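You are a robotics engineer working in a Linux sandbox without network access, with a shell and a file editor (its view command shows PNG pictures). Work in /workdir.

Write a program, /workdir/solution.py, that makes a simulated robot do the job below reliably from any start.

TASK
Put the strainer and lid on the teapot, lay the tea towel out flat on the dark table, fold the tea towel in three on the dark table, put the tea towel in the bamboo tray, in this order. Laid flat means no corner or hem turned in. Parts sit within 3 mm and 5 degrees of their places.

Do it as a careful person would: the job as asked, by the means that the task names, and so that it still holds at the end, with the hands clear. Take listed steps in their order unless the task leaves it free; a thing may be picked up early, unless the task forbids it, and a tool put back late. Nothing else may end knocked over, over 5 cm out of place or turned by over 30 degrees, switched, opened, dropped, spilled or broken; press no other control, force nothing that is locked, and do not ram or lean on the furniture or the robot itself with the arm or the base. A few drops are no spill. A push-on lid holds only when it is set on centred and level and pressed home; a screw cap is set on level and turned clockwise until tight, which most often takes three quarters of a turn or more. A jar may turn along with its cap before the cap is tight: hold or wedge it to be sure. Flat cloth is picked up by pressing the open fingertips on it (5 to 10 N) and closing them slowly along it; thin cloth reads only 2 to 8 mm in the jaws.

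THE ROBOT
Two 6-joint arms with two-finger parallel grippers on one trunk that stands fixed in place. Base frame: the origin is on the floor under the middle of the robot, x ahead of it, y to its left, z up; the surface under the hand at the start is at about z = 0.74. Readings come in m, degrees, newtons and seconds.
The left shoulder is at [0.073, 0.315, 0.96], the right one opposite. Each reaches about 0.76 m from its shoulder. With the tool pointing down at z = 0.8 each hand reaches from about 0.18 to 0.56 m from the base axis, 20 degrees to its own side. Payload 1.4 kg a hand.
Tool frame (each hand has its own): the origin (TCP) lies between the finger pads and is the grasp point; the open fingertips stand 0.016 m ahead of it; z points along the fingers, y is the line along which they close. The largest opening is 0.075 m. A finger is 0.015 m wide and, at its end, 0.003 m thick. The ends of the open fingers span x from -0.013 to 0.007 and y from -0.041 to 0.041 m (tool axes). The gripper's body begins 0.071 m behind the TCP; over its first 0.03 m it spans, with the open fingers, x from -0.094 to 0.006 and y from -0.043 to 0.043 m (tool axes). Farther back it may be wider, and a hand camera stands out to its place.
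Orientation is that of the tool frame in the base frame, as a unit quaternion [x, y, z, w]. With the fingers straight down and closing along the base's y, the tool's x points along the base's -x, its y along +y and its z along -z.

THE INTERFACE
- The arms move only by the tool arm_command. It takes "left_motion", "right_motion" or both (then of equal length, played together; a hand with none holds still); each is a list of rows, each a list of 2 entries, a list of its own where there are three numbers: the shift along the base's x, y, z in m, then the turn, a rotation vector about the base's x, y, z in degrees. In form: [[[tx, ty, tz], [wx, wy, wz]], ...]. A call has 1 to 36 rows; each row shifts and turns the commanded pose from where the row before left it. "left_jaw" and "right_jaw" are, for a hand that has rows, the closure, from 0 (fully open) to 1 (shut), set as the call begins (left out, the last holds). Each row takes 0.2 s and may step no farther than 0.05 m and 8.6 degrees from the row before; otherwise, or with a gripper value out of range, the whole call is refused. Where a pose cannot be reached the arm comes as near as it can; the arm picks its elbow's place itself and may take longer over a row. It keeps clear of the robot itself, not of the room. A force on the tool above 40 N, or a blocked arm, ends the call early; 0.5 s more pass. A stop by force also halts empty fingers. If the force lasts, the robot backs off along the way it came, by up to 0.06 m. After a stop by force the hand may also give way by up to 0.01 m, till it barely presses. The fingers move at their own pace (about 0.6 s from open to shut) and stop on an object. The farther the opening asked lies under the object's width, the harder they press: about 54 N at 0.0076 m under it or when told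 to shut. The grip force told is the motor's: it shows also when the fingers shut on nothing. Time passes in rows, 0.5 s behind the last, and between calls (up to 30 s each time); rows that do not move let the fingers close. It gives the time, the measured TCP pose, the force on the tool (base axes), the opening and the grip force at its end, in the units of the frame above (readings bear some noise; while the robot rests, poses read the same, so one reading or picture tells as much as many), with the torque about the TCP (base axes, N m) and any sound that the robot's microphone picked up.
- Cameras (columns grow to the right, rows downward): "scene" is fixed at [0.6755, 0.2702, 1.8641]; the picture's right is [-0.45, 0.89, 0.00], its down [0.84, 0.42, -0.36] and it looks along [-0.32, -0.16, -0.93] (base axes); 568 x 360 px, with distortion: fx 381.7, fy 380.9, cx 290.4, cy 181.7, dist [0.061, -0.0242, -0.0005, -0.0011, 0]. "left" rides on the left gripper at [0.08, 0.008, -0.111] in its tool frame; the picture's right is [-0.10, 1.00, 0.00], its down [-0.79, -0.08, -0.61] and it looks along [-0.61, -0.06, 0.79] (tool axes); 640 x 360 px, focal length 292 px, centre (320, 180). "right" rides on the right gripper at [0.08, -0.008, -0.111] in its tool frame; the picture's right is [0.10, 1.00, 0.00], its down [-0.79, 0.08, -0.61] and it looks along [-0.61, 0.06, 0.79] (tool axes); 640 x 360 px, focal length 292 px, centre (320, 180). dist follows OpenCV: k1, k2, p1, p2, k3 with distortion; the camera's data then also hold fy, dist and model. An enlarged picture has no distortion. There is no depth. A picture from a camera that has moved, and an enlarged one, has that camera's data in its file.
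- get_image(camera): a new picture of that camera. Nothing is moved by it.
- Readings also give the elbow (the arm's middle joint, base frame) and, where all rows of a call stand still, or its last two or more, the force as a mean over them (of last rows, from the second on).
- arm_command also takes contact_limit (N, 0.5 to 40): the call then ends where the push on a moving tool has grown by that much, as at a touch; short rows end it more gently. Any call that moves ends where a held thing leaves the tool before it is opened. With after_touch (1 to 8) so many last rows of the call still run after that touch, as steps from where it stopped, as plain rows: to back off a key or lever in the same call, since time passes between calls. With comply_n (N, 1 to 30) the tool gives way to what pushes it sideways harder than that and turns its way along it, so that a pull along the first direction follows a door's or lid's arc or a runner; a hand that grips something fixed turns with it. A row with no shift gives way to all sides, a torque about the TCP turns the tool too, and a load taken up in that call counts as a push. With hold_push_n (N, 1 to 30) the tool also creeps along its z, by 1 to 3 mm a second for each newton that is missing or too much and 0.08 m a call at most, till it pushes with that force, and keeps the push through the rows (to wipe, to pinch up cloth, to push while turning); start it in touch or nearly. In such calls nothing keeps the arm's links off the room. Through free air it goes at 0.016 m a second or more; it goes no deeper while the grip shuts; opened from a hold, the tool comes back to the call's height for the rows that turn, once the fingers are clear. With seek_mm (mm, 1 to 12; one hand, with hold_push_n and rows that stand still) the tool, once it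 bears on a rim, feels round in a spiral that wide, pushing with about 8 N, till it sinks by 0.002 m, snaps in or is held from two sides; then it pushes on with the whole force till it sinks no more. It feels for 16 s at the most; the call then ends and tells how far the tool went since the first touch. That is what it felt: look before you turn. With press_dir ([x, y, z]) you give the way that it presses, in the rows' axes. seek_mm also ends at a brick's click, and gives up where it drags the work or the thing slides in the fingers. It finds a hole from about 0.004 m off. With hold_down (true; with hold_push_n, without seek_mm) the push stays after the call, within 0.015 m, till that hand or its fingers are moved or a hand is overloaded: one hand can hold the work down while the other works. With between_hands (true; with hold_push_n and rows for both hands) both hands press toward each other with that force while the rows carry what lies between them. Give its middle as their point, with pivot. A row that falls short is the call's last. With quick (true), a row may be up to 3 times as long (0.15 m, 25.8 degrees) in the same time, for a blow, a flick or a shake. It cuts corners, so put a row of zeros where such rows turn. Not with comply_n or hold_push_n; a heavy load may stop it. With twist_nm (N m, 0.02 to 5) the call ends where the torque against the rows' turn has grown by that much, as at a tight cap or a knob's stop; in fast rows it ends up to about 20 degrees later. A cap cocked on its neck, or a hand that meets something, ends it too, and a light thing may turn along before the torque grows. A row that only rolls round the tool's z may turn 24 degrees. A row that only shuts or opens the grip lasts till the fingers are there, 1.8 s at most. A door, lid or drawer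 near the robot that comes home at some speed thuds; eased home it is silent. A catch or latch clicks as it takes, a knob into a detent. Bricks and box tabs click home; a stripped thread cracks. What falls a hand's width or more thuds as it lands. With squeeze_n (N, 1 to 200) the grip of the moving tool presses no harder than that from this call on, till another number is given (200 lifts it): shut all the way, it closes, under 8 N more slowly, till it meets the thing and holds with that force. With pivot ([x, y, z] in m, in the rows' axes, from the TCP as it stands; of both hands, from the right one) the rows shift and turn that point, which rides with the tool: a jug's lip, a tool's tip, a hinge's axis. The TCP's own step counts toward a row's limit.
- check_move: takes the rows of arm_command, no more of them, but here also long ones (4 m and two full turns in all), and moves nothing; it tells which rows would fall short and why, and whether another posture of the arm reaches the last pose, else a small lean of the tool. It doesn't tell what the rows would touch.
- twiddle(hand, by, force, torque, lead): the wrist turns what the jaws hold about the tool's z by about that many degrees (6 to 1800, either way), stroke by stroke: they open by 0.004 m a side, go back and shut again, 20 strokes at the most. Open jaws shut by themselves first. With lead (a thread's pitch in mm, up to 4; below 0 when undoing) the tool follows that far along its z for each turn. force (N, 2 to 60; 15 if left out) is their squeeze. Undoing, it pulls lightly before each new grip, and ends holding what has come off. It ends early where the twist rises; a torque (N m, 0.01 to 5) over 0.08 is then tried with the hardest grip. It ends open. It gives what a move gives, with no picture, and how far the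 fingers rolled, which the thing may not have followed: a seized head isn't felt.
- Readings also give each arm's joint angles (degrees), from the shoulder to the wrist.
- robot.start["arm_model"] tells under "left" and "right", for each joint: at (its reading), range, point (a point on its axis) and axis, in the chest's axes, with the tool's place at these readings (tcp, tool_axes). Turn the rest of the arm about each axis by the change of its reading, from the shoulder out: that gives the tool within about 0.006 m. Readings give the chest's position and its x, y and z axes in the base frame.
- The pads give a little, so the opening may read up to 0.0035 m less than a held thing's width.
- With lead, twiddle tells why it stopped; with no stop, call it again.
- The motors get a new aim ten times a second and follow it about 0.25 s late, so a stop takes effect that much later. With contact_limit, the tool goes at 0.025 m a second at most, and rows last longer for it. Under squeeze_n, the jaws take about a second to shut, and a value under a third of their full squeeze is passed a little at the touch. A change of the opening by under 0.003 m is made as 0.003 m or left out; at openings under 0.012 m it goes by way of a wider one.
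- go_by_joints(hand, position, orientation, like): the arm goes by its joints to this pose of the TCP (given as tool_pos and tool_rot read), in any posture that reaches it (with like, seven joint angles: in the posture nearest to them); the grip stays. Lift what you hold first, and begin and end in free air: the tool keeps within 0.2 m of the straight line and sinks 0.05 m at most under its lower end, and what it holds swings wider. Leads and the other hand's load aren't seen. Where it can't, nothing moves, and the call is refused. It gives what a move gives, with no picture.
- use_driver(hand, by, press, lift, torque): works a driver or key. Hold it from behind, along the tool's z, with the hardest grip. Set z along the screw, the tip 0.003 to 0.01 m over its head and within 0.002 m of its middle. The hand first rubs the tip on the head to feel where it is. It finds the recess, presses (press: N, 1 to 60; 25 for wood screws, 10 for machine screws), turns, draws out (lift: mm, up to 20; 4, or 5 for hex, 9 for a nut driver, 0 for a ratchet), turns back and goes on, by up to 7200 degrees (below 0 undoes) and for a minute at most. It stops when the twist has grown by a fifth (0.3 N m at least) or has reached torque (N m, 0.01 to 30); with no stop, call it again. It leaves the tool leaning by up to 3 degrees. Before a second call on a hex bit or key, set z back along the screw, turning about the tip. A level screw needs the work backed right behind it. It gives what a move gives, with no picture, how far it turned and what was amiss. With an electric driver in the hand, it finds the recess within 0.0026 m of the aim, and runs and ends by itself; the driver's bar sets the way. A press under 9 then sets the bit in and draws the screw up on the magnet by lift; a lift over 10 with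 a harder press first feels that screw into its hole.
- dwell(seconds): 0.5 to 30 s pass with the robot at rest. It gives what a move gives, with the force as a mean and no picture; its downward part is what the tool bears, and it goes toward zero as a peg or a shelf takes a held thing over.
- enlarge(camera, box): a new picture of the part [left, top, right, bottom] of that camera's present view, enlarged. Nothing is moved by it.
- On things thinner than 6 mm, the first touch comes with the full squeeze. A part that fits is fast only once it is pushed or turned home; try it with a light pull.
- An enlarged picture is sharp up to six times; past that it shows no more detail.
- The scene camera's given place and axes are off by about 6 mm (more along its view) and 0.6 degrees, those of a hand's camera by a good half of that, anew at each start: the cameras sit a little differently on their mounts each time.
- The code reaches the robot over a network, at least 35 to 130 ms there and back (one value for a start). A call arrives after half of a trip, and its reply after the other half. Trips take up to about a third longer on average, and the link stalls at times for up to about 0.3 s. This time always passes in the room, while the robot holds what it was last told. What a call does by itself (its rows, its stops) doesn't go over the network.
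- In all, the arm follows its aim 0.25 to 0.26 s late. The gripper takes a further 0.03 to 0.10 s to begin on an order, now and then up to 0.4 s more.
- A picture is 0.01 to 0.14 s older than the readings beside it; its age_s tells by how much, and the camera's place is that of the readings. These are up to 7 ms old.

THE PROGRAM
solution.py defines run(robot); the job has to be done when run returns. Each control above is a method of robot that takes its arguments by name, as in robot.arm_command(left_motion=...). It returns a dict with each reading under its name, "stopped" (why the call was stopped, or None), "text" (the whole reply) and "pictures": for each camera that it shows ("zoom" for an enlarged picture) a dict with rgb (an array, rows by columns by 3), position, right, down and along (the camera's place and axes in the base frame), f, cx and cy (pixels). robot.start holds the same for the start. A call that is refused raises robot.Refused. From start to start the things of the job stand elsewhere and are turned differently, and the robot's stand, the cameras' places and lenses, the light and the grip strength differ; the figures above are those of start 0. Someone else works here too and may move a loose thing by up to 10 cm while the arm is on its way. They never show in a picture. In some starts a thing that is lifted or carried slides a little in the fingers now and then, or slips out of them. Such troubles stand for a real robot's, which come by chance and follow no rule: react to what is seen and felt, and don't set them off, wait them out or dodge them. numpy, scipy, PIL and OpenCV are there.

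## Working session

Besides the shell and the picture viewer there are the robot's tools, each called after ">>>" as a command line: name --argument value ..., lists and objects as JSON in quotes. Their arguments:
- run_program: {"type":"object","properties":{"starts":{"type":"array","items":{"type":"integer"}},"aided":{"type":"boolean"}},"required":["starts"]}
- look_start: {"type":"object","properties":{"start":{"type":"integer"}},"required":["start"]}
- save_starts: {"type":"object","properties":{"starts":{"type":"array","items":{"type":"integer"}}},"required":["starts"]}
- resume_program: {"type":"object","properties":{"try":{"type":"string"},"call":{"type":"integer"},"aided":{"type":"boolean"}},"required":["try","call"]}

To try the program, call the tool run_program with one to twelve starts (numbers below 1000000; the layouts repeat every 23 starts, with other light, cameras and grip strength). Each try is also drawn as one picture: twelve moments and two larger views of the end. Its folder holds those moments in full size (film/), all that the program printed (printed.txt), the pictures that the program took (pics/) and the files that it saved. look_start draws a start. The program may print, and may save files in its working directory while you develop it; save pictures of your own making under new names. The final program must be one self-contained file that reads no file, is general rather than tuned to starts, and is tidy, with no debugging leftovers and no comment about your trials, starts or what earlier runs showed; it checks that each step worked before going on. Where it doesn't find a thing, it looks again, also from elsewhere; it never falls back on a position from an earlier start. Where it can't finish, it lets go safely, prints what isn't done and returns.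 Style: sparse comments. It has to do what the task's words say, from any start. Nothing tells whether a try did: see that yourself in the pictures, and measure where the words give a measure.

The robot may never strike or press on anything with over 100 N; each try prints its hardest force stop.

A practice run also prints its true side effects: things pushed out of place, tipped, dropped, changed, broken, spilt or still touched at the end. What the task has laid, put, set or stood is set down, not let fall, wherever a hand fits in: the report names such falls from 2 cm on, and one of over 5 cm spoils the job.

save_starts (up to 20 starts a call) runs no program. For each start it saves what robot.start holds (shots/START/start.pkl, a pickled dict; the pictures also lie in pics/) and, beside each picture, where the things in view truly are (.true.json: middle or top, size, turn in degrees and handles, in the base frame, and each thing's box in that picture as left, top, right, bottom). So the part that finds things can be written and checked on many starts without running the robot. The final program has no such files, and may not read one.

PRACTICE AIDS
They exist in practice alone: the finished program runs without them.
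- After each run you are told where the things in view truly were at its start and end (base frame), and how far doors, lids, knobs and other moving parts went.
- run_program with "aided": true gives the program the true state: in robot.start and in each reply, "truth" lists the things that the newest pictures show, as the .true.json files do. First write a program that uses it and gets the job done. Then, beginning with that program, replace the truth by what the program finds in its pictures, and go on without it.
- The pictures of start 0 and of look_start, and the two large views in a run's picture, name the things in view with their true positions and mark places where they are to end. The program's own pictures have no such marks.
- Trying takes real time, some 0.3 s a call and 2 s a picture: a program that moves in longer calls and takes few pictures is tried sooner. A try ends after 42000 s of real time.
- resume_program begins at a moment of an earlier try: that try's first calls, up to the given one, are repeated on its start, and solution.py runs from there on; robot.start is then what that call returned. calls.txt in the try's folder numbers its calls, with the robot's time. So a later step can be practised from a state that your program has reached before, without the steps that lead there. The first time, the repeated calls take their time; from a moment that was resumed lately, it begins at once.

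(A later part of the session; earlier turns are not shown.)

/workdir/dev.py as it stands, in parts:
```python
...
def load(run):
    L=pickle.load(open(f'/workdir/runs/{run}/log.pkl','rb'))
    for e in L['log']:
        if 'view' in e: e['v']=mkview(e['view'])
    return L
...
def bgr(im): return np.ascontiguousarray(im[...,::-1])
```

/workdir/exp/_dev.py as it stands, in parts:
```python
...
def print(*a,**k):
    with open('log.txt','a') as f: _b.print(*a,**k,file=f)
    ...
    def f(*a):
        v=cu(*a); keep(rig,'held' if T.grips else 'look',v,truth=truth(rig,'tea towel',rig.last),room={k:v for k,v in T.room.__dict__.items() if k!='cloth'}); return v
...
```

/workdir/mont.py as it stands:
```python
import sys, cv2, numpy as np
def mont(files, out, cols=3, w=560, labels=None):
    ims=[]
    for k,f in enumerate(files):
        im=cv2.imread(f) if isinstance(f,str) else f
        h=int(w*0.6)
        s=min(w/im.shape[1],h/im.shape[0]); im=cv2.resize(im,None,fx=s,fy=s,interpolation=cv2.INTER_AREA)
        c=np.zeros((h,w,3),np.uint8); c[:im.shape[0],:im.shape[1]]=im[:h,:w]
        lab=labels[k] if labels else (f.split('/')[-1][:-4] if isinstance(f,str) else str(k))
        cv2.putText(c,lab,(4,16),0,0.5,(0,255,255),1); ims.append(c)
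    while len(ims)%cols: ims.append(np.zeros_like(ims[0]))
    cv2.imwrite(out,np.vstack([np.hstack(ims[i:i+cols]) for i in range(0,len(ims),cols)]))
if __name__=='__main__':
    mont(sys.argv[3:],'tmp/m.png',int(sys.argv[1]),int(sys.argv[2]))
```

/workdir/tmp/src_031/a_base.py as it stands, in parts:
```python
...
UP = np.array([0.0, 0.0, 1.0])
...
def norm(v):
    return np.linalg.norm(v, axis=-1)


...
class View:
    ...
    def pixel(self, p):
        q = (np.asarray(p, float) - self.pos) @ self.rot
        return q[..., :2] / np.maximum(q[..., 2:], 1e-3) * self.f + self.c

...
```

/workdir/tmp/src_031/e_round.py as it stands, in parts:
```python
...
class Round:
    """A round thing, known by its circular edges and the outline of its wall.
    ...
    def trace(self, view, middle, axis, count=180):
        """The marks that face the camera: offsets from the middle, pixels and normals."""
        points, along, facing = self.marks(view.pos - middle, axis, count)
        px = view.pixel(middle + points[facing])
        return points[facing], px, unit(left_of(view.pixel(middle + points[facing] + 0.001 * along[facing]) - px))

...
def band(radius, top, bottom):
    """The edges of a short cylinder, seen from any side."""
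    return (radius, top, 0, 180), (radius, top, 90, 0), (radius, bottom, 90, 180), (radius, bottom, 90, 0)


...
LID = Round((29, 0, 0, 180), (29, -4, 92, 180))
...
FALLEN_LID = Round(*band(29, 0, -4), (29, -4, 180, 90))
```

```bash
cd /workdir; sed -n 250,500p src/f_towel.py; cat src/z_run.py; cat exp/_dev.py exp/e20.py
```

```text
    def pitched(self, way, lean):
        """The same for cloth that leads one way from all hands, with the fingers leaning that way."""
        return {h: turn(at(-lean * left_of(way), 0)) @ rot for h, rot in self.turned(dict.fromkeys(self.grips, way)).items()}

    def sweep(self, spots, trail, way, ends, **options):
        """Carries the cloth through points given by distance along the trail and height."""
        self.carry({h: [at(p + trail * a, TABLE + z) for a, z in way] for h, p in spots.items()}, ends, **options)

    def lay(self, spots, trail, length, drag, ends, floor=0.0):
        """Lowers hanging cloth while drawing it along, and lets go."""
        self.sweep(spots, trail, [(length + drag, length + 0.03 + floor)], ends)
        self.rig.call("dwell", seconds=0.8)
        way = np.array([(length + drag - 0.08, length - 0.03), (drag + 0.07, 0.07), (0.03, 0.04), (0, 0.008)])
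        self.sweep(spots, trail, way + [0, floor], ends, step=0.04)
        self.release()

    def hang(self, middle, trail, apart, ends):
        """Lifts the towel clear of the table between the hands, and returns its span."""
        across = left_of(trail) * np.sign(trail[0])
        self.carry({h: [at(self.rig.tip(h), TABLE + 0.1)] + [at(middle + SIDE[h] * apart / 2 * across, TABLE + z) for z in (0.36, 0.44)]
                    for h in HANDS}, ends, ease=3)
        return self.stretch()

    def lay_flat(self, span, ends):
        """Lays the towel, hanging near the robot by a short hem, out as far as it goes."""
        spots, trail = self.flat_plot(span)
        self.sweep(spots, trail, [(self.RUN, 0.425)], ends, ease=3)
        way = np.array([(0.91, 0.385), (0.63, 0.29), (0.31, 0.185), (0.11, 0.095), (0, self.headroom(spots, trail)[1])]) * [self.RUN, 1]
        self.sweep(spots, trail, way, ends, step=0.04, ease=3)
        self.release()

    def lay_end(self, span):
        """Lays the hem that hangs free where both hands can take it from behind, and the rest in pleats."""
        spots, trail = self.interim_plot(span, 0.21, 0.31, 0.025, range(-40, 41, 8), [((0.21, 0.145), (0.21, -0.145))])
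        ends = self.turned({h: trail - SIDE[h] * left_of(trail) for h in HANDS})
        self.sweep(spots, trail, [(0.31, 0.43)], ends, ease=5)
        way = [(0.24, 0.37), (0.09, 0.3), (0, 0.26), (0.01, 0.19), (0.11, 0.11), (0.06, 0.06), (0, 0.02)]
        self.sweep(spots, trail, way, ends, step=0.04, ease=2)
        self.release()

    def lay_peaks(self, span, top):
        """Lays the towel folded from corner to corner; top is the side of the upper layer's short hem, or 0 if that isn't known."""
        hems = [((0, s * span / 2), (0.22, s * (span / 2 - 0.15))) for s in (1, -1) if s != -top]
        angles = [*range(140, 221, 10)] + [*range(-40, 41, 10)] * (abs(top) or self.variant('away', (0, 1)))
        spots, trail = self.interim_plot(span, 0.26, 0.34, 0.015, angles, hems, 0.15)
        self.lay(spots, trail, 0.23, 0.11, self.turned({h: spots[OTHER[h]] - spots[h] for h in HANDS}))

    def trail_out(self, hand):
        """Hangs the towel by one corner and trails it out on the table."""
        def extra(spots, trail, tray):
            tail = spots[hand] + trail * 0.48
            return self.access(OTHER[hand], tail) + self.reach(hand, tail, 0.61) + 0.5 * (tray < 0).mean(1)

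        spots, trail = self.plot([hand], 0, 0.55, 0.2, 0.05, -SIDE[hand] * np.arange(45, 136, 15), extra)
        ends, tip, self.hung = self.turned({hand: trail}), self.rig.tip(hand), spots[hand]
        start = spots[hand] + trail * 0.55
        self.carry({hand: [at(tip, max(tip[2], TABLE + 0.15)), at((tip[:2] + start) / 2, TABLE + 0.45)]}, ends)
        self.lay(spots, trail, 0.47, 0.08, ends)

    def spread(self, behind, top):
        """Hangs the towel between the two held corners, feels which they are, and lays it down."""
        apart = min(norm(self.corners["left"].tip - self.corners["right"].tip) - 0.05, 0.38)
        spots, trail = self.flat_plot(min(apart, 0.27))
        ends = self.turned({h: (trail if behind else -trail) + SIDE[h] * left_of(trail) for h in HANDS})
        ends = {h: turn(at(40 * behind * left_of(trail), 0)) @ rot for h, rot in ends.items()}
        along = self.RUN if behind and all(c.flat for c in self.corners.values()) else 0.33
        span = self.hang((spots["left"] + spots["right"]) / 2 + along * trail, trail, apart, ends)
        if span < 0.33 and behind:
            self.lay_flat(span, ends)
        elif span < 0.33:
            self.lay_end(span)
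        elif span < 0.415:
            hems = [((0, s * span / 2), (0.27, s * span / 2)) for s in (1, -1)]
            spots, trail = self.interim_plot(span, 0.37, 0.37, 0.06, range(-50, 51, 10), hems)
            self.lay(spots, trail, 0.29, 0.08, self.turned({h: trail - SIDE[h] * left_of(trail) for h in HANDS}), 0.025)
        else:
            self.lay_peaks(span, top)

    def worth(self, shape, a, b):
        """How much hanging the towel between a left and a right corner should open it."""
        apart, trust = norm(a.tip - b.tip), a.trust * b.trust
        behind = shape.behind(a, b)
        astride = np.interp(min((behind > 0.02).sum(), (behind < -0.02).sum()) * shape.grid.cell ** 2, [0.0003, 0.0015], [0, 1])
        crumpled = np.interp(shape.area, [0.048, 0.058], [1, 0])
        if apart > 0.44:
            return trust * (0.3 + 0.4 * max(crumpled, astride * (shape.area < 0.09)))
        if apart > 0.33:
            return max(trust, 0.35 * crumpled * (apart > 0.93 * shape.box()[2])) * (0.1 + 0.65 * max(crumpled, astride * (shape.area < 0.064)))
        if apart > 0.245 and a.flat != b.flat and 0.056 < shape.area < 0.095 and not shape.on_top(a, b):
            return 0.08 * trust
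        if not (0.245 < apart < 0.32 and shape.hemmed(a, b)):
            short = np.interp(apart, [0.19, 0.245, 0.25], [0.4 * crumpled, crumpled, 1])
            return 0.8 * trust * short * (1 - 0.7 * astride * (1 - crumpled)) * (0.5 if shape.area > 0.095 else 1)
        if a.flat and b.flat:
            return 3.0 if behind.mean() > 0 else 1.6
        return 0.5 if shape.area > 0.095 else 1.5 * min(trust / 0.7, 1) * (1 if shape.on_top(a, b) else 0.2)

    def options(self, shape):
        """Corners for one hand or for both, with their worth."""
        corners = shape.corners()
        corners = [c._replace(trust=max(c.trust, 0.8)) if any(norm(c.tip - d.tip) > 0.44 for d in corners) else c for c in corners]
        if shape.area > 0.085:
            corners = [c for c in corners if c.trust > 0.6]
            corners += [c for c in shape.box_corners() if all(norm(c.tip - d.tip) > 0.03 for d in corners)]
        extent = norm(shape.hull - shape.middle).max()
        for h in HANDS:
            edge = shape.outline[self.access(h, shape.outline).argmin()]
            for c in corners + [Corner(edge, unit(shape.about(edge, 0.04).mean(0) - edge), 0, False)]:
                worth = 0.14 * c.trust + 0.18 * (norm(c.tip - shape.middle) / extent) ** 2
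                yield worth * np.interp(shape.area, [0.035, 0.06], [1, 0.2]) * (0.4 if norm(c.tip - self.hung) < 0.06 else 1), {h: c}
        for a, b in itertools.permutations(corners, 2):
            if shape.area > 0.027 and norm(a.tip - b.tip) > 0.19 and a.tip[1] > b.tip[1] - 0.08:
                yield self.worth(shape, a, b), {"left": a, "right": b}

    @staticmethod
    def kind(shape, pick):
        """One corner, or two that span a short hem (taken from before or behind), a long hem or a diagonal."""
        size = int(np.digitize(norm(np.ptp([c.tip for c in pick.values()], axis=0)), [0.1, 0.33, 0.44]))
        return size, size == 1 and bool(shape.behind(*pick.values()).mean() > 0)

    def choose(self, shape):
        """The most promising corners; a kind of step that was just repeated counts for less."""
        def merit(worth, pick):
            repeats = len(list(itertools.takewhile(self.kind(shape, pick).__eq__, self.done[::-1])))
            burden = sum(0.2 * self.access(h, c.tip + 0.015 * c.inward) + 0.7 * sum(norm(c.tip - p) < 0.04 for p in self.missed)
                         for h, c in pick.items())
            return np.log(worth + 1e-4) - 0.5 * repeats - burden + self.luck.normal(0, 0.07)

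        options = sorted(((merit(*option), option[1]) for option in self.options(shape)), key=lambda o: -o[0])[:10]
        return max(options, key=lambda o: o[0] - (self.strain(o[1]) / 8) ** 2)[1]

    def open_up(self, shape):
        pick = self.choose(shape)
        if self.pinch(pick):
            self.done.append(self.kind(shape, pick))
            self.spread(self.done[-1][1], shape.top_side(*pick.values())) if len(pick) == 2 else self.trail_out(*pick)

    def fold(self, shape):
        """Lifts the near hem and lays the towel back and forth in three layers, a finger's room from the tray."""
        room, axis = self.room, shape.box()[1]
        corners = {h: Corner(tip, unit(axis - SIDE[h] * left_of(axis)), 1, True) for h, tip in shape.ends(-axis).items()}
        if not self.pinch(corners):
            return
        half = norm(corners["left"].tip - corners["right"].tip) / 2 - 0.014
        middle = (corners["left"].tip + corners["right"].tip) / 2 + 0.011 * axis
        middle = middle + axis * (max(room.near, 0.25) + 0.02 - middle[0])
        spare = room.off_things(middle + 0.146 * left_of(axis) + np.linspace(0, 0.2, 9)[:, None] * axis).min() - 0.03
        middle = middle + left_of(axis) * np.clip(min((0.045 - room.off_tray(shape.outline).min()) / 0.6, spare), 0, 0.05)
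        self.sweep({h: middle + SIDE[h] * half * left_of(axis) for h in HANDS}, axis, [(0.01, 0.06), (0, 0.245)], self.grips, step=0.035)
        shape = self.look()
        if shape is None:
            raise Mishap
        far = shape.ends(axis)
        across = unit(far["left"] - far["right"])
        if abs(norm(far["left"] - far["right"]) - 0.29) > 0.03:
            raise Mishap
        hem = {h: (far["left"] + far["right"]) / 2 + SIDE[h] * half * across for h in HANDS}
        way = [(self.THIRD - 0.01, 0.255), (-0.02, 0.115), (0.02, 0.1), (self.THIRD - 0.04, 0.045), (self.THIRD - 0.011, 0.018)]
        self.sweep(hem, left_of(across), way, self.grips, step=0.03)
        self.release()

    def lies_ready(self, shape):
        """Whether flat cloth lies free on the table, with its near hem within reach of both hands."""
        room, axis = self.room, shape.box()[1]
        free = min(room.on_table(shape.hull).min(), room.off_tray(shape.outline).min(), room.off_things(shape.outline).min())
        return free > 0 and axis[0] > 0.9 and all(self.access(h, tip + 0.012 * axis) < 2.5 for h, tip in shape.ends(-axis).items())

    def folded(self, shape, fill=0.87):
        _, _, length, width = shape.box()
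        return 0.265 < length < 0.325 and 0.122 < width < 0.168 and shape.area > fill * length * width

    def stowed(self, shape):
        return self.folded(shape, 0.8) and self.room.off_tray(shape.hull).max() < 0.002

    def scoop(self, end, axis):
        """Slides the right hand's lower finger under an end of the folded towel; whether it then holds all layers."""
        rig, hand = self.rig, "right"
        level, gap = tool(bearing(axis) - 90), self.room.off_tray(end)
        back, tilt = np.interp(gap, [0.015, 0.03], [0.007, 0.014]), np.interp(gap, [0.02, 0.052], [20, 45])

        def pose(along, z, tilt, force=0):
            rot = turn(at(-tilt * left_of(axis), 0)) @ level
            pos = at(end + along * axis, TABLE + z) + rot @ [0, 0.033 * np.sign(rot[2, 1]), -TIP]
            return pos - rig.arms[hand].give(pos, rot, force * UP), rot

        pos, rot = pose(-back, 0.09, tilt)
        if not self.planner.travel({hand: (pos + TIP * rot[:, 2], rot)}, jaws={hand: 0.2}):
            return False
        rig.sight(hand)
        rig.move({hand: [pose(-back, 0.026, tilt)]}, step=0.04)
        rig.settle([hand])
        rig.move({hand: [pose(-back, 0, tilt), pose(-back, -0.006, tilt, 1)]}, step=0.008)
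        under = [pose(0, -0.006, max(tilt, 32), 1), pose(0.035, -0.006, 45, 1)]
        rig.move({hand: under}, step=0.005, swing=3, hold_push_n=1, press_dir=[0, 0, -1])
        rig.settle([hand])
        rig.jaws({hand: 1}, rows=2)
        self.grips, self.corners = {hand: level}, {hand: Corner(end, axis, 1, False)}
        self.snap('pinched')
        if rig.width(hand) > (0.0026 if self.scoops < 3 else 0.0012):
            return True
        self.slide_out(axis, 0.035 + back / 2, 0.2)
        return False

    def slide_out(self, axis, distance, closure):
        """Opens the right hand and draws its finger out from under the cloth."""
        self.grips = {}
        self.rig.jaws({"right": closure})
        self.rig.settle(["right"])
        self.rig.shift({"right": at(-distance * axis, 0.004)}, step=0.01)
        self.rig.shift({"right": 0.05 * UP})

    def stow(self, shape):
        """Hangs the folded towel by one end and lays it along the tray."""
        middle, axis, length, _ = shape.box()
        axis = axis * np.sign(axis[1])
        end, self.scoops = middle - axis * length / 2, self.scoops + 1
        if not self.scoop(end, axis):
            return
        centre, trail, _ = self.room.tray
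        top, spots = end + 0.09 * axis + [0.03, 0], {"right": centre - 0.108 * trail}
        self.sweep({"right": end}, axis, [(0.03, 0.08), (0.07, 0.2)], self.pitched(axis, 15), step=0.035)
        self.carry({"right": [at(top, TABLE + 0.33)]}, self.pitched(unit(top - self.rig.arms["right"].base), 45), step=0.035)
        self.sweep(spots, trail, [(0.32, 0.32)], self.pitched(trail, 45))
        self.rig.call("dwell", seconds=0.8)
        self.snap('hung')
        way = [(0.32, 0.28), (0.24, 0.225), (0.12, 0.13), (0.04, 0.05), (0, 0.016)]
        self.sweep(spots, trail, way, self.pitched(trail, 0), step=0.03)
        self.slide_out(trail, 0.02, 0.7)

    def finish(self, seconds):
        """Does whichever step the towel's state calls for, until it lies folded in the tray."""
        end, tried_fold = self.rig.state["t"] + seconds, False
        while self.rig.state["t"] < end:
            shape = self.find()
            try:
                if tried_fold and self.stowed(shape):
                    self.stage = 3
                    return
                if tried_fold and self.folded(shape) and self.scoops < 5 and self.room.off_tray(shape.middle) > 0:
                    self.stage = 2
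                    self.stow(shape)
                elif tried_fold := shape.faults() == [] and self.lies_ready(shape):
                    self.stage, self.scoops = 1, 0
                    self.fold(shape)
                else:
                    self.stage = 0
                    self.open_up(shape)
            except Mishap:
                self.put_down()
        raise Failure("the tea towel has taken too long")


def look_round(rig, room):
    """Surveys the table, with the hands in other places until the teapot and the tray are both seen."""
    for way in range(6):
        rig.rise(way)
        room.survey(rig.look("scene"))
        if room.pot is not None and room.tray is not None:
            return
    raise Failure("the teapot or the tray is not to be seen")


def run(robot):
    rig, room = Rig(robot), Room()
    planner = Planner(rig, room)
    teapot, towel = Teapot(rig, room, planner), Towel(rig, room, planner)
    try:
        look_round(rig, room)
        rig.calibrate()
        teapot.close()
        towel.finish(1800)
        if not teapot.still_closed():
            teapot.close()
            planner.park()
        print("Done: the teapot is closed and the folded tea towel lies in the tray.")
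    except (Failure, Mishap, robot.Refused) as reason:
        with contextlib.suppress(Mishap, robot.Refused):
            teapot.put_down()
            towel.put_down()
        undone = [f"put the {part.name} on the teapot" for part in teapot.PARTS if part.name not in teapot.placed]
        print(f"Stopped: {str(reason) or 'a move went wrong'}. Not done:", "; ".join(undone + list(towel.STEPS[towel.stage:])))

Rig.force=lambda s,h:np.array(s.state.get(h+'_mean force') or s.state[h+'_wrist_force'])
import time as _time, json as _json, pickle as _pk, builtins as _b
np.set_printoptions(precision=4, suppress=True, linewidth=200)
_T0=_time.time(); _LOG=[]; _RIG=[]
def print(*a,**k):
    with open('log.txt','a') as f: _b.print(*a,**k,file=f)
def truth(rig,name,reply=None):
    for t in (reply or rig.state).get('truth',[]):
        if t['name']==name: return t
def keep(rig,tag,view,**extra):
    _LOG.append(dict(tag=tag,view=dict(view.__dict__),t=rig.state['t'],call=rig.calls,**extra)); return view
def dump(robot): _pk.dump(dict(log=_LOG,start={k:v for k,v in robot.start.items() if k!='pictures'}),open('log.pkl','wb'))
def rep(rig,tag,hands=HANDS):
    s=rig.state
    print(f"[{tag}] t={s['t']} {(s['stopped'] or '')[:70]}", *[f"| {h[0]}: {rig.tip(h).round(3)} F={rig.force(h).round(0)} w={rig.width(h)*1000:.1f}" for h in hands])
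def tow(t):
    if t: print('    truth',np.round(t['own_corners'],3).tolist(),'open',t['lies_open'],'top',t['top_z'])
_call=Rig.call
def _counted(self,name,**a):
    self.calls=getattr(self,'calls',0)+1
    if not _RIG: _RIG.append(self)
    t0=self.state['t']; r=_call(self,name,**a); self.last=r
    if name=='arm_command':
        with open('moves.txt','a') as f:
            hs=[h for h in HANDS if h+'_motion' in a]
            _b.print(self.calls,f"t={r['t']:.0f} n={len(a[hs[0]+'_motion'])}",*[f"| {h[0]} tip={self.tip(h).round(3)} lag={((self.aim[h][0]+np.sum([x[0] for x in a[h+'_motion']],0)-self.reading(h)[0])*1000).round(0)} z={self.rot(h)[:,2].round(1)} F={self.force(h).round(0)} w={self.width(h)*1000:.1f}/{r[h+'_gripper_force']:.0f}" for h in hs],'STOP '+r['stopped'] if r['stopped'] else '',*['!!'+l for l in r['text'].split('\n') if 'out of reach' in l or 'leant' in l or 'thud' in l],file=f)
    return r
Rig.call=_counted
def _snap(T,tag):
    rig=T.rig; p=np.mean([rig.tip(h) for h in T.grips],0)
    pts=np.array([[p[0]+a,p[1]+b,z] for a in(-.15,.15) for b in(-.22,.22) for z in(TABLE,p[2])])
    keep(rig,'~'+tag,rig.close_up('scene',pts)); rep(rig,tag,list(T.grips))
    if tag in('low','pinched'): hand_pics(T,tag)
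Towel.snap=_snap
_look=Towel.look
def _klook(T):
    cu=T.rig.close_up; rig=T.rig
    def f(*a):
        v=cu(*a); keep(rig,'held' if T.grips else 'look',v,truth=truth(rig,'tea towel',rig.last),room={k:v for k,v in T.room.__dict__.items() if k!='cloth'}); return v
    rig.close_up=f
    try: s=_look(T)
    finally: del rig.close_up
    if s:
        fl=s.faults(); print(f"LOOK {sum(e['tag']=='look' for e in _LOG)-1}{'h' if T.grips else ''} t={rig.state['t']:.0f} real={_time.time()-_T0:.0f} call={rig.calls} area={s.area:.3f} box={np.round(s.box()[2:],3)} faults={fl and len(fl)}",'ready' if fl is not None and T.lies_ready(s) else ''); tow(_LOG[-1]['truth'])
    return s
Towel.look=_klook
def _trace(cls,name,after=None,show=lambda r:r):
    f=getattr(cls,name)
    def g(self,*a,**k):
        n=len(_LOG)
        try: r=f(self,*a,**k)
        except Mishap:
            print('  ',name,'MISHAP t',self.rig.state['t']); raise
        print('  ',name,'->',show(r),'t',self.rig.state['t'])
        if cls is Towel and name not in('choose','stretch','pinch','spread'):
            for e in [e for e in _LOG[:n] if e['tag']=='look'][-1:]: e['did']=e.get('did','')+name+' '
        if after: after(self,r)
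        return r
    setattr(cls,name,g)
def _note(T,pick): _LOG[-1]['pick']={h:tuple(c) for h,c in pick.items()}
_trace(Towel,'choose',_note,lambda r:{h[0]:(c.tip.round(2),round(float(c.trust),2),c.flat) for h,c in r.items()})
_trace(Towel,'stretch',show=lambda r:round(r,3))
for _n in ('lay_flat','lay','trail_out','fold','stow','put_down'): _trace(Towel,_n)
_jaws=Rig.jaws
def _kjaws(rig,c,**k):
    z0={h:(rig.tip(h)[2],rig.force(h)[2],np.degrees(np.arccos(-rig.rot(h)[2,2])),rig.width(h)) for h in c}
    r=_jaws(rig,c,**k)
    for h in c:
        if c[h]==1: print('    SHUT',h[0],'z=%.3f F=%.0f lean=%.0f open=%.0f'%(*z0[h][:3],z0[h][3]*1000),'w=%.1f'%(rig.width(h)*1000),getattr(rig,'kind',{}).get(h,''))
    return r
Rig.jaws=_kjaws
_rng=np.random.default_rng(int(_time.time()*1e3)%100000)
def _last(): return ([e for e in _LOG if e['tag']=='look'] or [{}])[-1]
def _variant(T,name,options):
    k=int(_rng.integers(len(options))); _last().setdefault('variant',{})[name]=k; print('    VARIANT',name,k); return options[k]
Towel.variant=_variant
_press=Towel.press
def _kpress(T,spots,*a):
    T.rig.kind={}
    for h,s in spots.items():
        c=T.corners[h]; kind=(round(float(norm(s[0]-c.tip))*1000),round(float(np.degrees(np.arccos(min(1,abs(s[1]@c.inward)))))),s[2],bool(c.flat))
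        T.rig.kind[h]=kind; _last().setdefault('kinds',{}).setdefault(h,[]).append(kind)
    return _press(T,spots,*a)
Towel.press=_kpress
def hand_pics(T,tag):
    for h in T.grips: keep(T.rig,'hand'+tag,T.rig.look(h,[160,90,480,270]),hand=h)
_find=Round.find
def _kfind(self,view,middle,*a,least=0.38,**k):
    r=_find(self,view,middle,*a,least=-1,**k); n=[x for x in ('POT','BELLY','FLANGE','STRAINER','LID','FALLEN_STRAINER','FALLEN_LID') if globals()[x] is self][0]
    print('      find',n,((r.middle-middle)*1000).round(1),np.degrees(r.axis[:2]).round(1),round(r.share,2),'' if r.share>least else 'NONE')
    if _RIG and r.share<least+.05 and sum(e['tag']==n for e in _LOG)<12: keep(_RIG[0],n,view,middle=middle,args=(a,k))
    return r if r.share>least else None
Round.find=_kfind
def tr(rig,tag):
    if 'truth' in rig.robot.start:
        r=rig.call('get_image',camera='scene')
        print('   TEA',tag,'t',rig.state['t'],*[(t['name'][-4:],t['centre'],t['tilt']) for t in r.get('truth',[]) if t['name'] in('teapot','tea strainer','teapot lid')])
for _n in ('take','align','insert','move_aside','locate','set_upright','put_down','still_closed','check'): _trace(Teapot,_n)
_trace(Teapot,'swing',show=lambda r:(r[1][:,2].round(2),r[2].round(2),r[3][:,2].round(2)))
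_trace(Teapot,'set_down',lambda K,r:tr(K.rig,'down'))
_poses=Round.poses
def _kposes(self,view,guesses,*a):
    r=_poses(self,view,guesses,*a); print('      poses',[(round(f.share,2),f.middle.round(3),f.axis.round(2)) for f in r[:2]])
    if _RIG and sum(e['tag']=='poses' for e in _LOG)<14: keep(_RIG[0],'poses',view,fits=[tuple(f) for f in r],lid=self is FALLEN_LID,truth=_RIG[0].last.get('truth'))
    return r
Round.poses=_kposes
_trace(Teapot,'put_on',lambda K,r:tr(K.rig,'put'))
_trace(Teapot,'survey',lambda K,r:(print('    ',K.room.parts,K.room.pot),tr(K.rig,'survey')))
_run=run
def guarded(f):
    def run(robot):
        import traceback
        try: f(robot)
        except BaseException: print(traceback.format_exc())
        finally: dump(robot)
    return run
def limit(seconds):
    f=Towel.finish; Towel.finish=lambda T,s:f(T,seconds-T.rig.state['t'])
def go_on(seconds):
    """dev only: bounded teapot time, then the towel anyway"""
    loc=Teapot.locate; cl=Teapot.close
    def l(K,*a):
        if K.rig.state['t']>seconds and len(K.placed)<2: raise Failure('teapot time')
        return loc(K,*a)
    def c(K):
        try: cl(K)
        except Failure as e:
            print('TEAPOT FAILED',e); K.put_down(); K.rig.jaws({'left':0},squeeze_n=200); K.still_closed=lambda:True
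    Teapot.locate=l; Teapot.close=c
limit(470); go_on(200)
for _n in ('lay_end','lay_peaks','scoop'): _trace(Towel,_n)
_trace(Shape,'top_side') if 0 else None
_lp=Towel.lay_peaks
def _klp(T,span,top): print('    TOP',top); return _lp(T,span,top)
Towel.lay_peaks=_klp
run=guarded(_run)
```

```bash
cd /workdir; cat dev.py; cat t77.py; cat t57.py; cat t41.py; cat sheet.py; grep -n "" runs/031_start322/log.txt | sed -n 1,90p | cut -c1-220
```

```text
import glob,pickle,sys,json,time
for _p in sorted(glob.glob('/workdir/src/*.py')):
    exec(compile(open(_p).read(),_p,'exec'))
from mont import mont
np.set_printoptions(precision=4, suppress=True, linewidth=200)
def mkview(d):
    v=View.__new__(View); v.__dict__.update(d); return v
def load(run):
    L=pickle.load(open(f'/workdir/runs/{run}/log.pkl','rb'))
    for e in L['log']:
        if 'view' in e: e['v']=mkview(e['view'])
    return L
def pic(path):
    d=json.load(open(path[:-4]+'.json')); d['rgb']=cv2.imread(path)[...,::-1]; return View(d)
def bgr(im): return np.ascontiguousarray(im[...,::-1])
# larger views of chosen looks with corners found: python3 t77.py RUN start.look ...
from sheet import *
W=int(os.environ.get('W',380)); C=int(os.environ.get('C',5)); ims=[]; cache={}
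for a in sys.argv[2:]:
    run=sys.argv[1]
    if ':' in a: run,a=a.split(':')
    s,i=a.split('.')
    if (run,s) not in cache: cache={(run,s):[e for e in load(f'{run}_start{s}')['log'] if e['tag']=='look']}
    e=cache[run,s][int(i)]; v=e['v']; c=v.point(np.array(v.rgb.shape[1::-1])/2,TABLE)[:2]; S=Shape(v,Grid(c-.33,c+.33,.001)); c=(S.hull.min(0)+S.hull.max(0))/2
    G=Grid(c-[.19,.29],c+[.19,.29],.58/W); im=bgr(v.sample(v.rgb,G.points(0.743))).copy(); ix=lambda p:tuple(int(round(x)) for x in G.index(p)[::-1])
    K=S.corners()
    for k in K: cv2.circle(im,ix(k.tip),7,(0,255,0) if k.flat else (0,165,255),1)
    for p in e['truth']['own_corners']: cv2.drawMarker(im,ix(np.array(p)),(255,0,255),cv2.MARKER_CROSS,5)
    for h,k in e.get('pick',{}).items(): cv2.circle(im,ix(k[0]+k[1]*0.015),12,(0,0,255),2)
    im=np.ascontiguousarray(im[::-1,::-1]); P=max(itertools.combinations(K,2),key=lambda p:norm(p[0].tip-p[1].tip),default=None)
    cv2.putText(im,f"{a} a{S.area:.3f} c{c.round(2)} d{norm(P[0].tip-P[1].tip):.2f} top{S.top_side(*P)}" if P else a,(3,14),0,0.45,(0,255,255),1); ims.append(cv2.resize(im,(W,int(W*.655))))
cv2.imwrite('tmp/m.png',np.vstack([np.hstack((ims[i:i+C]+[0*ims[0]]*C)[:C]) for i in range(0,len(ims),C)]))
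# scores of the options: python3 t57.py RUN start.look ...
from dev import *
for a in sys.argv[2:]:
    s,i=a.split('.'); L=load(f'{sys.argv[1]}_start{s}'); start=dict(L['start']); start['pictures']={}
    class R: pass
    r=R(); r.start=start; rig=Rig(r); e=[e for e in L['log'] if e['tag']=='look'][int(i)]
    room=Room(); room.__dict__.update(e['room']); T=Towel(rig,room,Planner(rig,room)); v=e['v']
    c=v.point(np.array(v.rgb.shape[1::-1])/2,TABLE)[:2]; sh=Shape(v,Grid(c-.33,c+.33,.001))
    print(a,'near',round(room.near,3),'pot',room.pot.round(2),'tray',room.tray[0].round(2),room.tray[1].round(2),list(room.parts))
    for w,p in sorted(T.options(sh),key=lambda o:-o[0])[:5]:
        print('   %.2f'%w,[(h[0],c.tip.round(2),round(float(c.trust),2),c.flat,round(float(T.access(h,c.tip+.015*c.inward)),1)) for h,c in p.items()],'grip %.1f'%T.planner.grips({h:T.ways(p,h)[0] for h in p})[1])
# re-run Towel.choose on logged looks: python3 t41.py RUN starts -> sheet
from sheet import *
from multiprocessing import Pool
def one(s):
    L=load(f'{sys.argv[1]}_start{s}'); start=dict(L['start']); start['pictures']={}
    class R: pass
    r=R(); r.start=start; rig=Rig(r); ims=[]
    for i,e in list(enumerate(e for e in L['log'] if e['tag']=='look'))[slice(*[int(x) if x else None for x in os.environ.get('R',':').split(':')])]:
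        room=Room(); room.__dict__.update(e['room']); T=Towel(rig,room,Planner(rig,room)); v=e['v']
        c=v.point(np.array(v.rgb.shape[1::-1])/2,TABLE)[:2]; sh=Shape(v,Grid(c-.33,c+.33,.001))
        e['pick']={h:tuple(k) for h,k in T.choose(sh).items()}; im=crop(e,W); fl=sh.faults()
        cv2.putText(im,f"{s}.{i} {sh.area:.3f} {fl and len(fl)}",(3,12),0,0.42,(0,255,255),1); ims.append(im)
    return [np.hstack((ims[i:i+C]+[0*ims[0]]*C)[:C]) for i in range(0,len(ims),C)]
W=int(os.environ.get('W',150)); C=int(os.environ.get('C',12))
if __name__=='__main__': cv2.imwrite('tmp/m.png',np.vstack(sum(Pool(2).map(one,sys.argv[2:]),[])))
# python3 sheet.py RUNNO starts... : ortho views (robot at bottom, +y left) with picks; env W (px), C (columns), R (a:b looks)
from dev import *
import os
def ortho(e,cell):
    mid=(e['room']['ends'].mean() if 'room' in e else 0)
    G=Grid((0.17,mid-.55),(0.8,mid+.33),cell); im=bgr(e['v'].sample(e['v'].rgb,G.points(0.743))).copy()
    ix=lambda p:tuple(int(round(a)) for a in G.index(p)[::-1])
    for h,c in e.get('pick',{}).items(): cv2.circle(im,ix(c[0]+c[1]*0.015),int(0.016/cell),(0,0,255) if h=='right' else (0,255,0),2)
    return np.ascontiguousarray(im[::-1,::-1])
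def crop(e,W):
    t=e.get('truth'); v=e['v']; c=v.point(np.array(v.rgb.shape[1::-1])/2,TABLE)[:2]
    G=Grid(c-[.26,.29],c+[.26,.29],.58/W); im=bgr(v.sample(v.rgb,G.points(0.743))).copy(); ix=lambda p:tuple(int(round(a)) for a in G.index(p)[::-1])
    for h,k in e.get('pick',{}).items(): cv2.circle(im,ix(k[0]+k[1]*0.015),int(0.018/G.cell),(0,0,255) if h=='right' else (0,255,0),2)
    return cv2.resize(np.ascontiguousarray(im[::-1,::-1]),(W,int(W*.9)))
if __name__=='__main__':
    run=sys.argv[1]; rows=[]; W=int(os.environ.get('W',170)); C=int(os.environ.get('C',11)); R=slice(*[int(x) if x else None for x in os.environ.get('R',':').split(':')])
    for s in sys.argv[2:]:
        ims=[]
        for i,e in list(enumerate(e for e in load(f'{run}_start{s}')['log'] if e['tag']=='look'))[R]:
            im=crop(e,W); t=e.get('truth'); did=''.join({'lay_flat':'A','lay_end':'S','lay_peaks':'D','scoop':'','stow':'w'}.get(w,w[0]) for w in e.get('did','').split()).replace('lt','t').replace('lD','D')
            cv2.putText(im,f"{s}.{i} {t['lies_open'] if t else ''} {did}",(3,12),0,0.42,(0,255,255),1); ims.append(im)
        for i in range(0,len(ims),C): rows.append(np.hstack((ims[i:i+C]+[0*ims[0]]*C)[:C]))
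    cv2.imwrite('tmp/m.png',np.vstack(rows))
1:      find STRAINER [-2.2  3.4  1.5] [0.3 0.1] 0.9 
2:      find STRAINER [ 0.1  0.2 -0.5] [-0.1  0. ] 0.87 
3:    SHUT l z=0.793 F=2 lean=0 open=75 w=57.0 
4:   take -> None t 26.6
5:      find STRAINER [-0.2  0.4 -0.1] [-0.2 -0.4] 0.77 
6:      find POT [-1.6  2.6  1.6] [0.7 0.1] 0.67 
7:      find STRAINER [-0.  0.  0.] [-0.2  0.1] 0.77 
8:      find POT [-0.4 -0.5  0.4] [0.7 0.1] 0.64 
9:   align -> (array([0.3951, 0.5196, 0.8874]), array([0.3948, 0.5195, 0.818 ])) t 31.8
10:      find FLANGE [0. 0. 0.] [0.2 0.2] 0.79 
11:      find BELLY [ 0.5  0.5 -0.1] [ 0.3 -0.6] 0.7 
12:      find FLANGE [-0. -0.  0.] [-0.2 -0.1] 0.78 
13:      find BELLY [ 0.1 -0.2  0. ] [ 0.4 -0.3] 0.67 
14:   align -> (array([0.3955, 0.5205, 0.8304]), array([0.3954, 0.5197, 0.818 ])) t 36.0
15:   insert -> (array([0.3954, 0.5197, 0.818 ]),) t 36.0
16:      find FLANGE [-0.3  0.4 -0.2] [-0.2 -0.2] 0.85 
17:      find BELLY [-0.3 -0.9  0.3] [ 0.4 -0.4] 0.79 
18:   check -> (Fit(share=np.float64(0.8520011349226384), middle=array([0.3951, 0.5201, 0.8278]), axis=array([-0.0028, -0.0029,  1.    ])), np.float64(0.0013184845310408796)) t 38.9
19:   put_on -> (Fit(share=np.float64(0.8520011349226384), middle=array([0.3951, 0.5201, 0.8278]), axis=array([-0.0028, -0.0029,  1.    ])), np.float64(0.0013184845310408796)) t 38.9
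20:   TEA put t 38.9 ('apot', [0.397, 0.52, 0.778], 0) ('iner', [0.397, 0.521, 0.796], 0) (' lid', [0.353, 0.19, 0.757], 0)
21:      find LID [-14.1  12.1  -2.5] [-1.6 -0.1] 0.36 NONE
22:   take MISHAP t 45.3
23:   move_aside MISHAP t 45.3
24:   put_on MISHAP t 45.3
25:   put_down -> None t 45.3
26:   survey -> None t 48.0
27:     {'lid': array([0.3515, 0.1926, 0.775 ])} [0.3951 0.5188]
28:   TEA survey t 48.0 ('apot', [0.397, 0.52, 0.778], 0) ('iner', [0.397, 0.521, 0.796], 0) (' lid', [0.353, 0.19, 0.757], 0)
29:      poses [(np.float64(0.65), array([0.352, 0.191, 0.758]), array([-0.35,  0.61, -0.71])), (np.float64(0.65), array([0.352, 0.191, 0.758]), array([-0.35,  0.61, -0.71]))]
30:   locate -> Fit(share=np.float64(0.645255537595033), middle=array([0.3517, 0.1914, 0.7579]), axis=array([-0.3455,  0.6089, -0.7141])) t 48.0
31:   swing -> (array([ 0.35, -0.62, -0.71]), array([0.29, 0.19, 0.75]), array([-0.32,  0.56, -0.77])) t 48.0
32:      poses [(np.float64(0.71), array([0.35 , 0.199, 0.747]), array([-0.38,  0.78, -0.49])), (np.float64(0.34), array([0.365, 0.189, 0.764]), array([-0.36,  0.41, -0.84]))]
33:   swing -> (array([ 0.31, -0.64, -0.71]), array([0.29, 0.19, 0.75]), array([-0.32,  0.56, -0.77])) t 54.1
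34:      poses [(np.float64(0.52), array([0.348, 0.206, 0.748]), array([-0.35,  0.79, -0.51])), (np.float64(0.5), array([0.352, 0.197, 0.743]), array([-0.32,  0.72, -0.62]))]
35:   swing -> (array([ 0.28, -0.65, -0.71]), array([0.29, 0.19, 0.75]), array([-0.32,  0.56, -0.77])) t 56.5
36:    SHUT l z=0.749 F=1 lean=45 open=75 w=0.0 
37:   set_upright MISHAP t 65.9
38:   put_down -> None t 65.9
39:   survey -> None t 70.0
40:     {'lid': array([0.3647, 0.168 , 0.775 ])} [0.3951 0.5188]
41:   TEA survey t 70.0 ('apot', [0.397, 0.52, 0.778], 0) ('iner', [0.397, 0.521, 0.796], 0) (' lid', [0.365, 0.167, 0.757], 0)
42:      poses [(np.float64(0.66), array([0.364, 0.168, 0.758]), array([-0.33,  0.59, -0.74])), (np.float64(0.66), array([0.364, 0.168, 0.758]), array([-0.33,  0.59, -0.74]))]
43:   locate -> Fit(share=np.float64(0.6598623009380166), middle=array([0.364 , 0.1683, 0.7577]), axis=array([-0.3292,  0.5924, -0.7353])) t 70.0
44:   swing -> (array([ 0.34, -0.62, -0.71]), array([0.3 , 0.17, 0.75]), array([-0.6 , -0.22, -0.77])) t 70.0
45:      poses [(np.float64(0.38), array([0.361, 0.182, 0.75 ]), array([-0.36,  0.76, -0.55])), (np.float64(0.34), array([0.356, 0.182, 0.752]), array([-0.4 ,  0.7 , -0.59]))]
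46:   swing -> (array([ 0.3 , -0.64, -0.71]), array([0.3 , 0.17, 0.75]), array([-0.6 , -0.22, -0.77])) t 76.1
47:      poses [(np.float64(0.5), array([0.362, 0.176, 0.744]), array([-0.32,  0.76, -0.57])), (np.float64(0.49), array([0.364, 0.172, 0.744]), array([-0.29,  0.71, -0.64]))]
48:   swing -> (array([ 0.27, -0.65, -0.71]), array([0.3 , 0.17, 0.75]), array([-0.6 , -0.22, -0.77])) t 78.5
49:    SHUT l z=0.749 F=1 lean=45 open=75 w=57.0 
50:   set_down -> None t 93.4
51:   TEA down t 93.4 ('apot', [0.397, 0.52, 0.778], 0) ('iner', [0.397, 0.521, 0.796], 0) (' lid', [0.339, 0.166, 0.756], 133)
52:   set_upright -> None t 93.4
53:   survey -> None t 97.6
54:     {'lid': array([0.3319, 0.1672, 0.775 ])} [0.3951 0.5188]
55:   TEA survey t 97.6 ('apot', [0.397, 0.52, 0.778], 0) ('iner', [0.397, 0.521, 0.796], 0) (' lid', [0.339, 0.166, 0.756], 133)
56:      poses [(np.float64(0.74), array([0.334, 0.164, 0.766]), array([ 0.57,  0.46, -0.69])), (np.float64(0.74), array([0.334, 0.164, 0.766]), array([ 0.57,  0.46, -0.69]))]
57:   locate -> Fit(share=np.float64(0.737080072704891), middle=array([0.334 , 0.1638, 0.7656]), axis=array([ 0.5658,  0.4574, -0.6861])) t 97.6
58:   swing -> (array([-0.55, -0.44, -0.71]), array([0.39, 0.16, 0.75]), array([ 0.6 , -0.22, -0.77])) t 97.6
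59:      poses [(np.float64(0.19), array([0.346, 0.15 , 0.767]), array([ 0.52,  0.47, -0.72])), (np.float64(0.19), array([0.347, 0.149, 0.764]), array([ 0.45,  0.52, -0.72]))]
60:   set_upright MISHAP t 103.2
61:   put_down -> None t 103.2
62:   survey -> None t 108.8
63:     {'lid': array([0.3824, 0.1683, 0.775 ])} [0.3951 0.5188]
64:   TEA survey t 108.8 ('apot', [0.397, 0.52, 0.778], 0) ('iner', [0.397, 0.521, 0.796], 0) (' lid', [0.39, 0.167, 0.757], 134)
65:      poses [(np.float64(0.78), array([0.385, 0.165, 0.766]), array([ 0.57,  0.44, -0.7 ])), (np.float64(0.45), array([0.387, 0.165, 0.768]), array([ 0.5 ,  0.44, -0.74]))]
66:   locate -> Fit(share=np.float64(0.7830389360701185), middle=array([0.3853, 0.165 , 0.7663]), axis=array([ 0.5659,  0.4413, -0.6965])) t 108.8
67:   swing -> (array([-0.39, -0.31, -0.87]), array([0.45, 0.16, 0.75]), array([ 0.72, -0.26, -0.64])) t 108.8
68:      poses [(np.float64(0.83), array([0.384, 0.167, 0.763]), array([ 0.58,  0.44, -0.69])), (np.float64(0.83), array([0.384, 0.167, 0.763]), array([ 0.58,  0.44, -0.69]))]
69:   swing -> (array([-0.46, -0.35, -0.82]), array([0.45, 0.16, 0.75]), array([ 0.72, -0.26, -0.64])) t 114.5
70:      poses [(np.float64(0.86), array([0.384, 0.168, 0.762]), array([ 0.57,  0.44, -0.69])), (np.float64(0.85), array([0.384, 0.168, 0.762]), array([ 0.57,  0.44, -0.69]))]
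71:   swing -> (array([-0.46, -0.35, -0.82]), array([0.45, 0.16, 0.75]), array([ 0.72, -0.26, -0.64])) t 116.8
72:    SHUT l z=0.759 F=2 lean=35 open=75 w=57.0 
73:   set_down -> None t 130.4
74:   TEA down t 130.4 ('apot', [0.397, 0.52, 0.778], 0) ('iner', [0.397, 0.521, 0.796], 0) (' lid', [0.44, 0.164, 0.757], 0)
75:   set_upright -> None t 130.4
76:   survey -> None t 133.8
77:     {'lid': array([0.4393, 0.1649, 0.775 ])} [0.3951 0.5188]
78:   TEA survey t 133.8 ('apot', [0.397, 0.52, 0.778], 0) ('iner', [0.397, 0.521, 0.796], 0) (' lid', [0.44, 0.164, 0.757], 0)
79:      poses [(np.float64(0.67), array([0.439, 0.165, 0.757]), array([-0.25,  0.6 , -0.76])), (np.float64(0.67), array([0.439, 0.165, 0.757]), array([-0.25,  0.6 , -0.76]))]
80:   locate -> Fit(share=np.float64(0.6667203542915664), middle=array([0.439 , 0.1652, 0.757 ]), axis=array([-0.2452,  0.599 , -0.7623])) t 133.8
81:   swing -> (array([ 0.27, -0.65, -0.71]), array([0.4 , 0.21, 0.75]), array([-0.41, -0.49, -0.77])) t 133.8
82:      poses [(np.float64(0.42), array([0.433, 0.174, 0.751]), array([-0.24,  0.79, -0.57])), (np.float64(0.33), array([0.435, 0.182, 0.752]), array([-0.32,  0.7 , -0.63]))]
83:   swing -> (array([ 0.21, -0.68, -0.71]), array([0.4 , 0.21, 0.75]), array([-0.41, -0.49, -0.77])) t 138.4
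84:      poses [(np.float64(0.44), array([0.435, 0.169, 0.749]), array([-0.11,  0.85, -0.52])), (np.float64(0.4), array([0.438, 0.164, 0.75 ]), array([-0.19,  0.73, -0.66]))]
85:   swing -> (array([ 0.08, -0.64, -0.77]), array([0.38, 0.17, 0.75]), array([-0.45, -0.54, -0.71])) t 140.7
86:    SHUT l z=0.748 F=3 lean=40 open=75 w=0.0 
87:   set_upright MISHAP t 150.4
88:   put_down -> None t 150.4
89:   survey -> None t 153.7
90:     {'lid': array([0.4393, 0.1407, 0.775 ])} [0.3951 0.5188]
```

```bash
cd /workdir; cat > t78.py <<'E'
from dev import *
L=load('031_start322')['log']; ims=[]
e=[e for e in L if e['tag']=='LID'][0]; v=e['v']; im=bgr(v.rgb).copy(); print(e['middle'],e['args'])
for p in LID.trace(v,e['middle'],UP,48)[1]: cv2.circle(im,tuple(int(x) for x in p),1,(0,0,255),-1)
ims.append(cv2.resize(im,(640,360)))
P=[e for e in L if e['tag']=='poses']
for k in (0,1,2):
    e=P[k]; v=e['v']; im=bgr(v.rgb).copy(); f=e['fits'][0]
    for p in FALLEN_LID.trace(v,f[1],f[2],48)[1]: cv2.circle(im,tuple(int(x) for x in p),1,(0,0,255),-1)
    ims.append(cv2.resize(im,(640,360)))
cv2.imwrite('tmp/m.png',np.vstack([np.hstack(ims[:2]),np.hstack(ims[2:])]))
E
python3 t78.py
```

```text
[0.4151 0.588  0.7515] ((array([0., 0., 1.]), 0.016, 2), {})
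```

View /workdir/tmp/m.png

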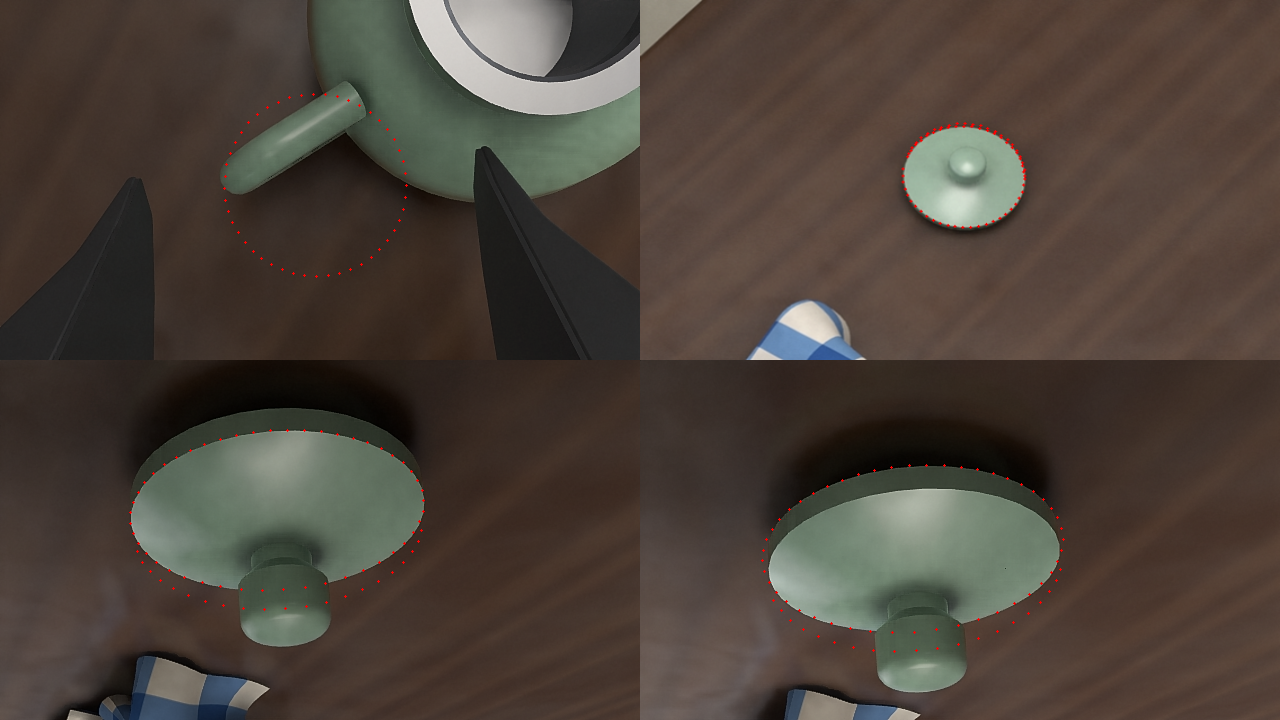

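```bash
cd /workdir; cat > t78.py <<'E'
from dev import *
L=load('031_start322')['log']; ims=[]
P=[e for e in L if e['tag']=='poses']
M=Round(*band(29,0,-4),(29,-4,180,90),(8.5,22,0,180),(21.5,-11.5,180,0),(19,-11.5,180,0))
for k in (3,6,8,9,10,11):
    e=P[k]; v=e['v']; im=bgr(v.rgb).copy(); f=e['fits'][0]
    if k==3: f=max([f for f in e['fits'] if f[2][2]>.9] or [f],key=lambda f:f[0]); print([(round(f[0],2),f[2].round(2)) for f in e['fits']])
    c=v.pixel(f[1]).astype(int); r=int(v.f[0]*.045/norm(f[1]-v.pos))
    s=400/(2*r); im=cv2.warpAffine(im,np.array([[s,0,200-s*c[0]],[0,s,200-s*c[1]]]),(400,400),flags=cv2.INTER_CUBIC)
    for p in M.trace(v,f[1],f[2],24)[1]: cv2.circle(im,tuple(int(x) for x in (p-c)*s+200),1,(0,0,255),-1)
    ims.append(im); print(k,v.pos)
cv2.imwrite('tmp/m.png',np.vstack([np.hstack(ims[:3]),np.hstack(ims[3:])]))
E
python3 t78.py
```

```text
[(np.float64(0.66), array([-0.33,  0.59, -0.74])), (np.float64(0.66), array([-0.33,  0.59, -0.74])), (np.float64(0.66), array([-0.33,  0.59, -0.74])), (np.float64(0.66), array([-0.33,  0.59, -0.74])), (np.float64(0.66), array([-0.33,  0.59, -0.74])), (np.float64(0.66), array([-0.33,  0.59, -0.74])), (np.float64(0.66), array([-0.33,  0.59, -0.74])), (np.float64(0.65), array([ 0.01, -0.02,  1.  ]))]
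3 [ 0.6408 -0.3261  2.1788]
6 [ 0.6408 -0.3261  2.1788]
8 [ 0.6408 -0.3261  2.1788]
9 [0.3678 0.1643 0.9649]
10 [0.3752 0.1694 0.9612]
11 [ 0.6408 -0.3261  2.1788]
```

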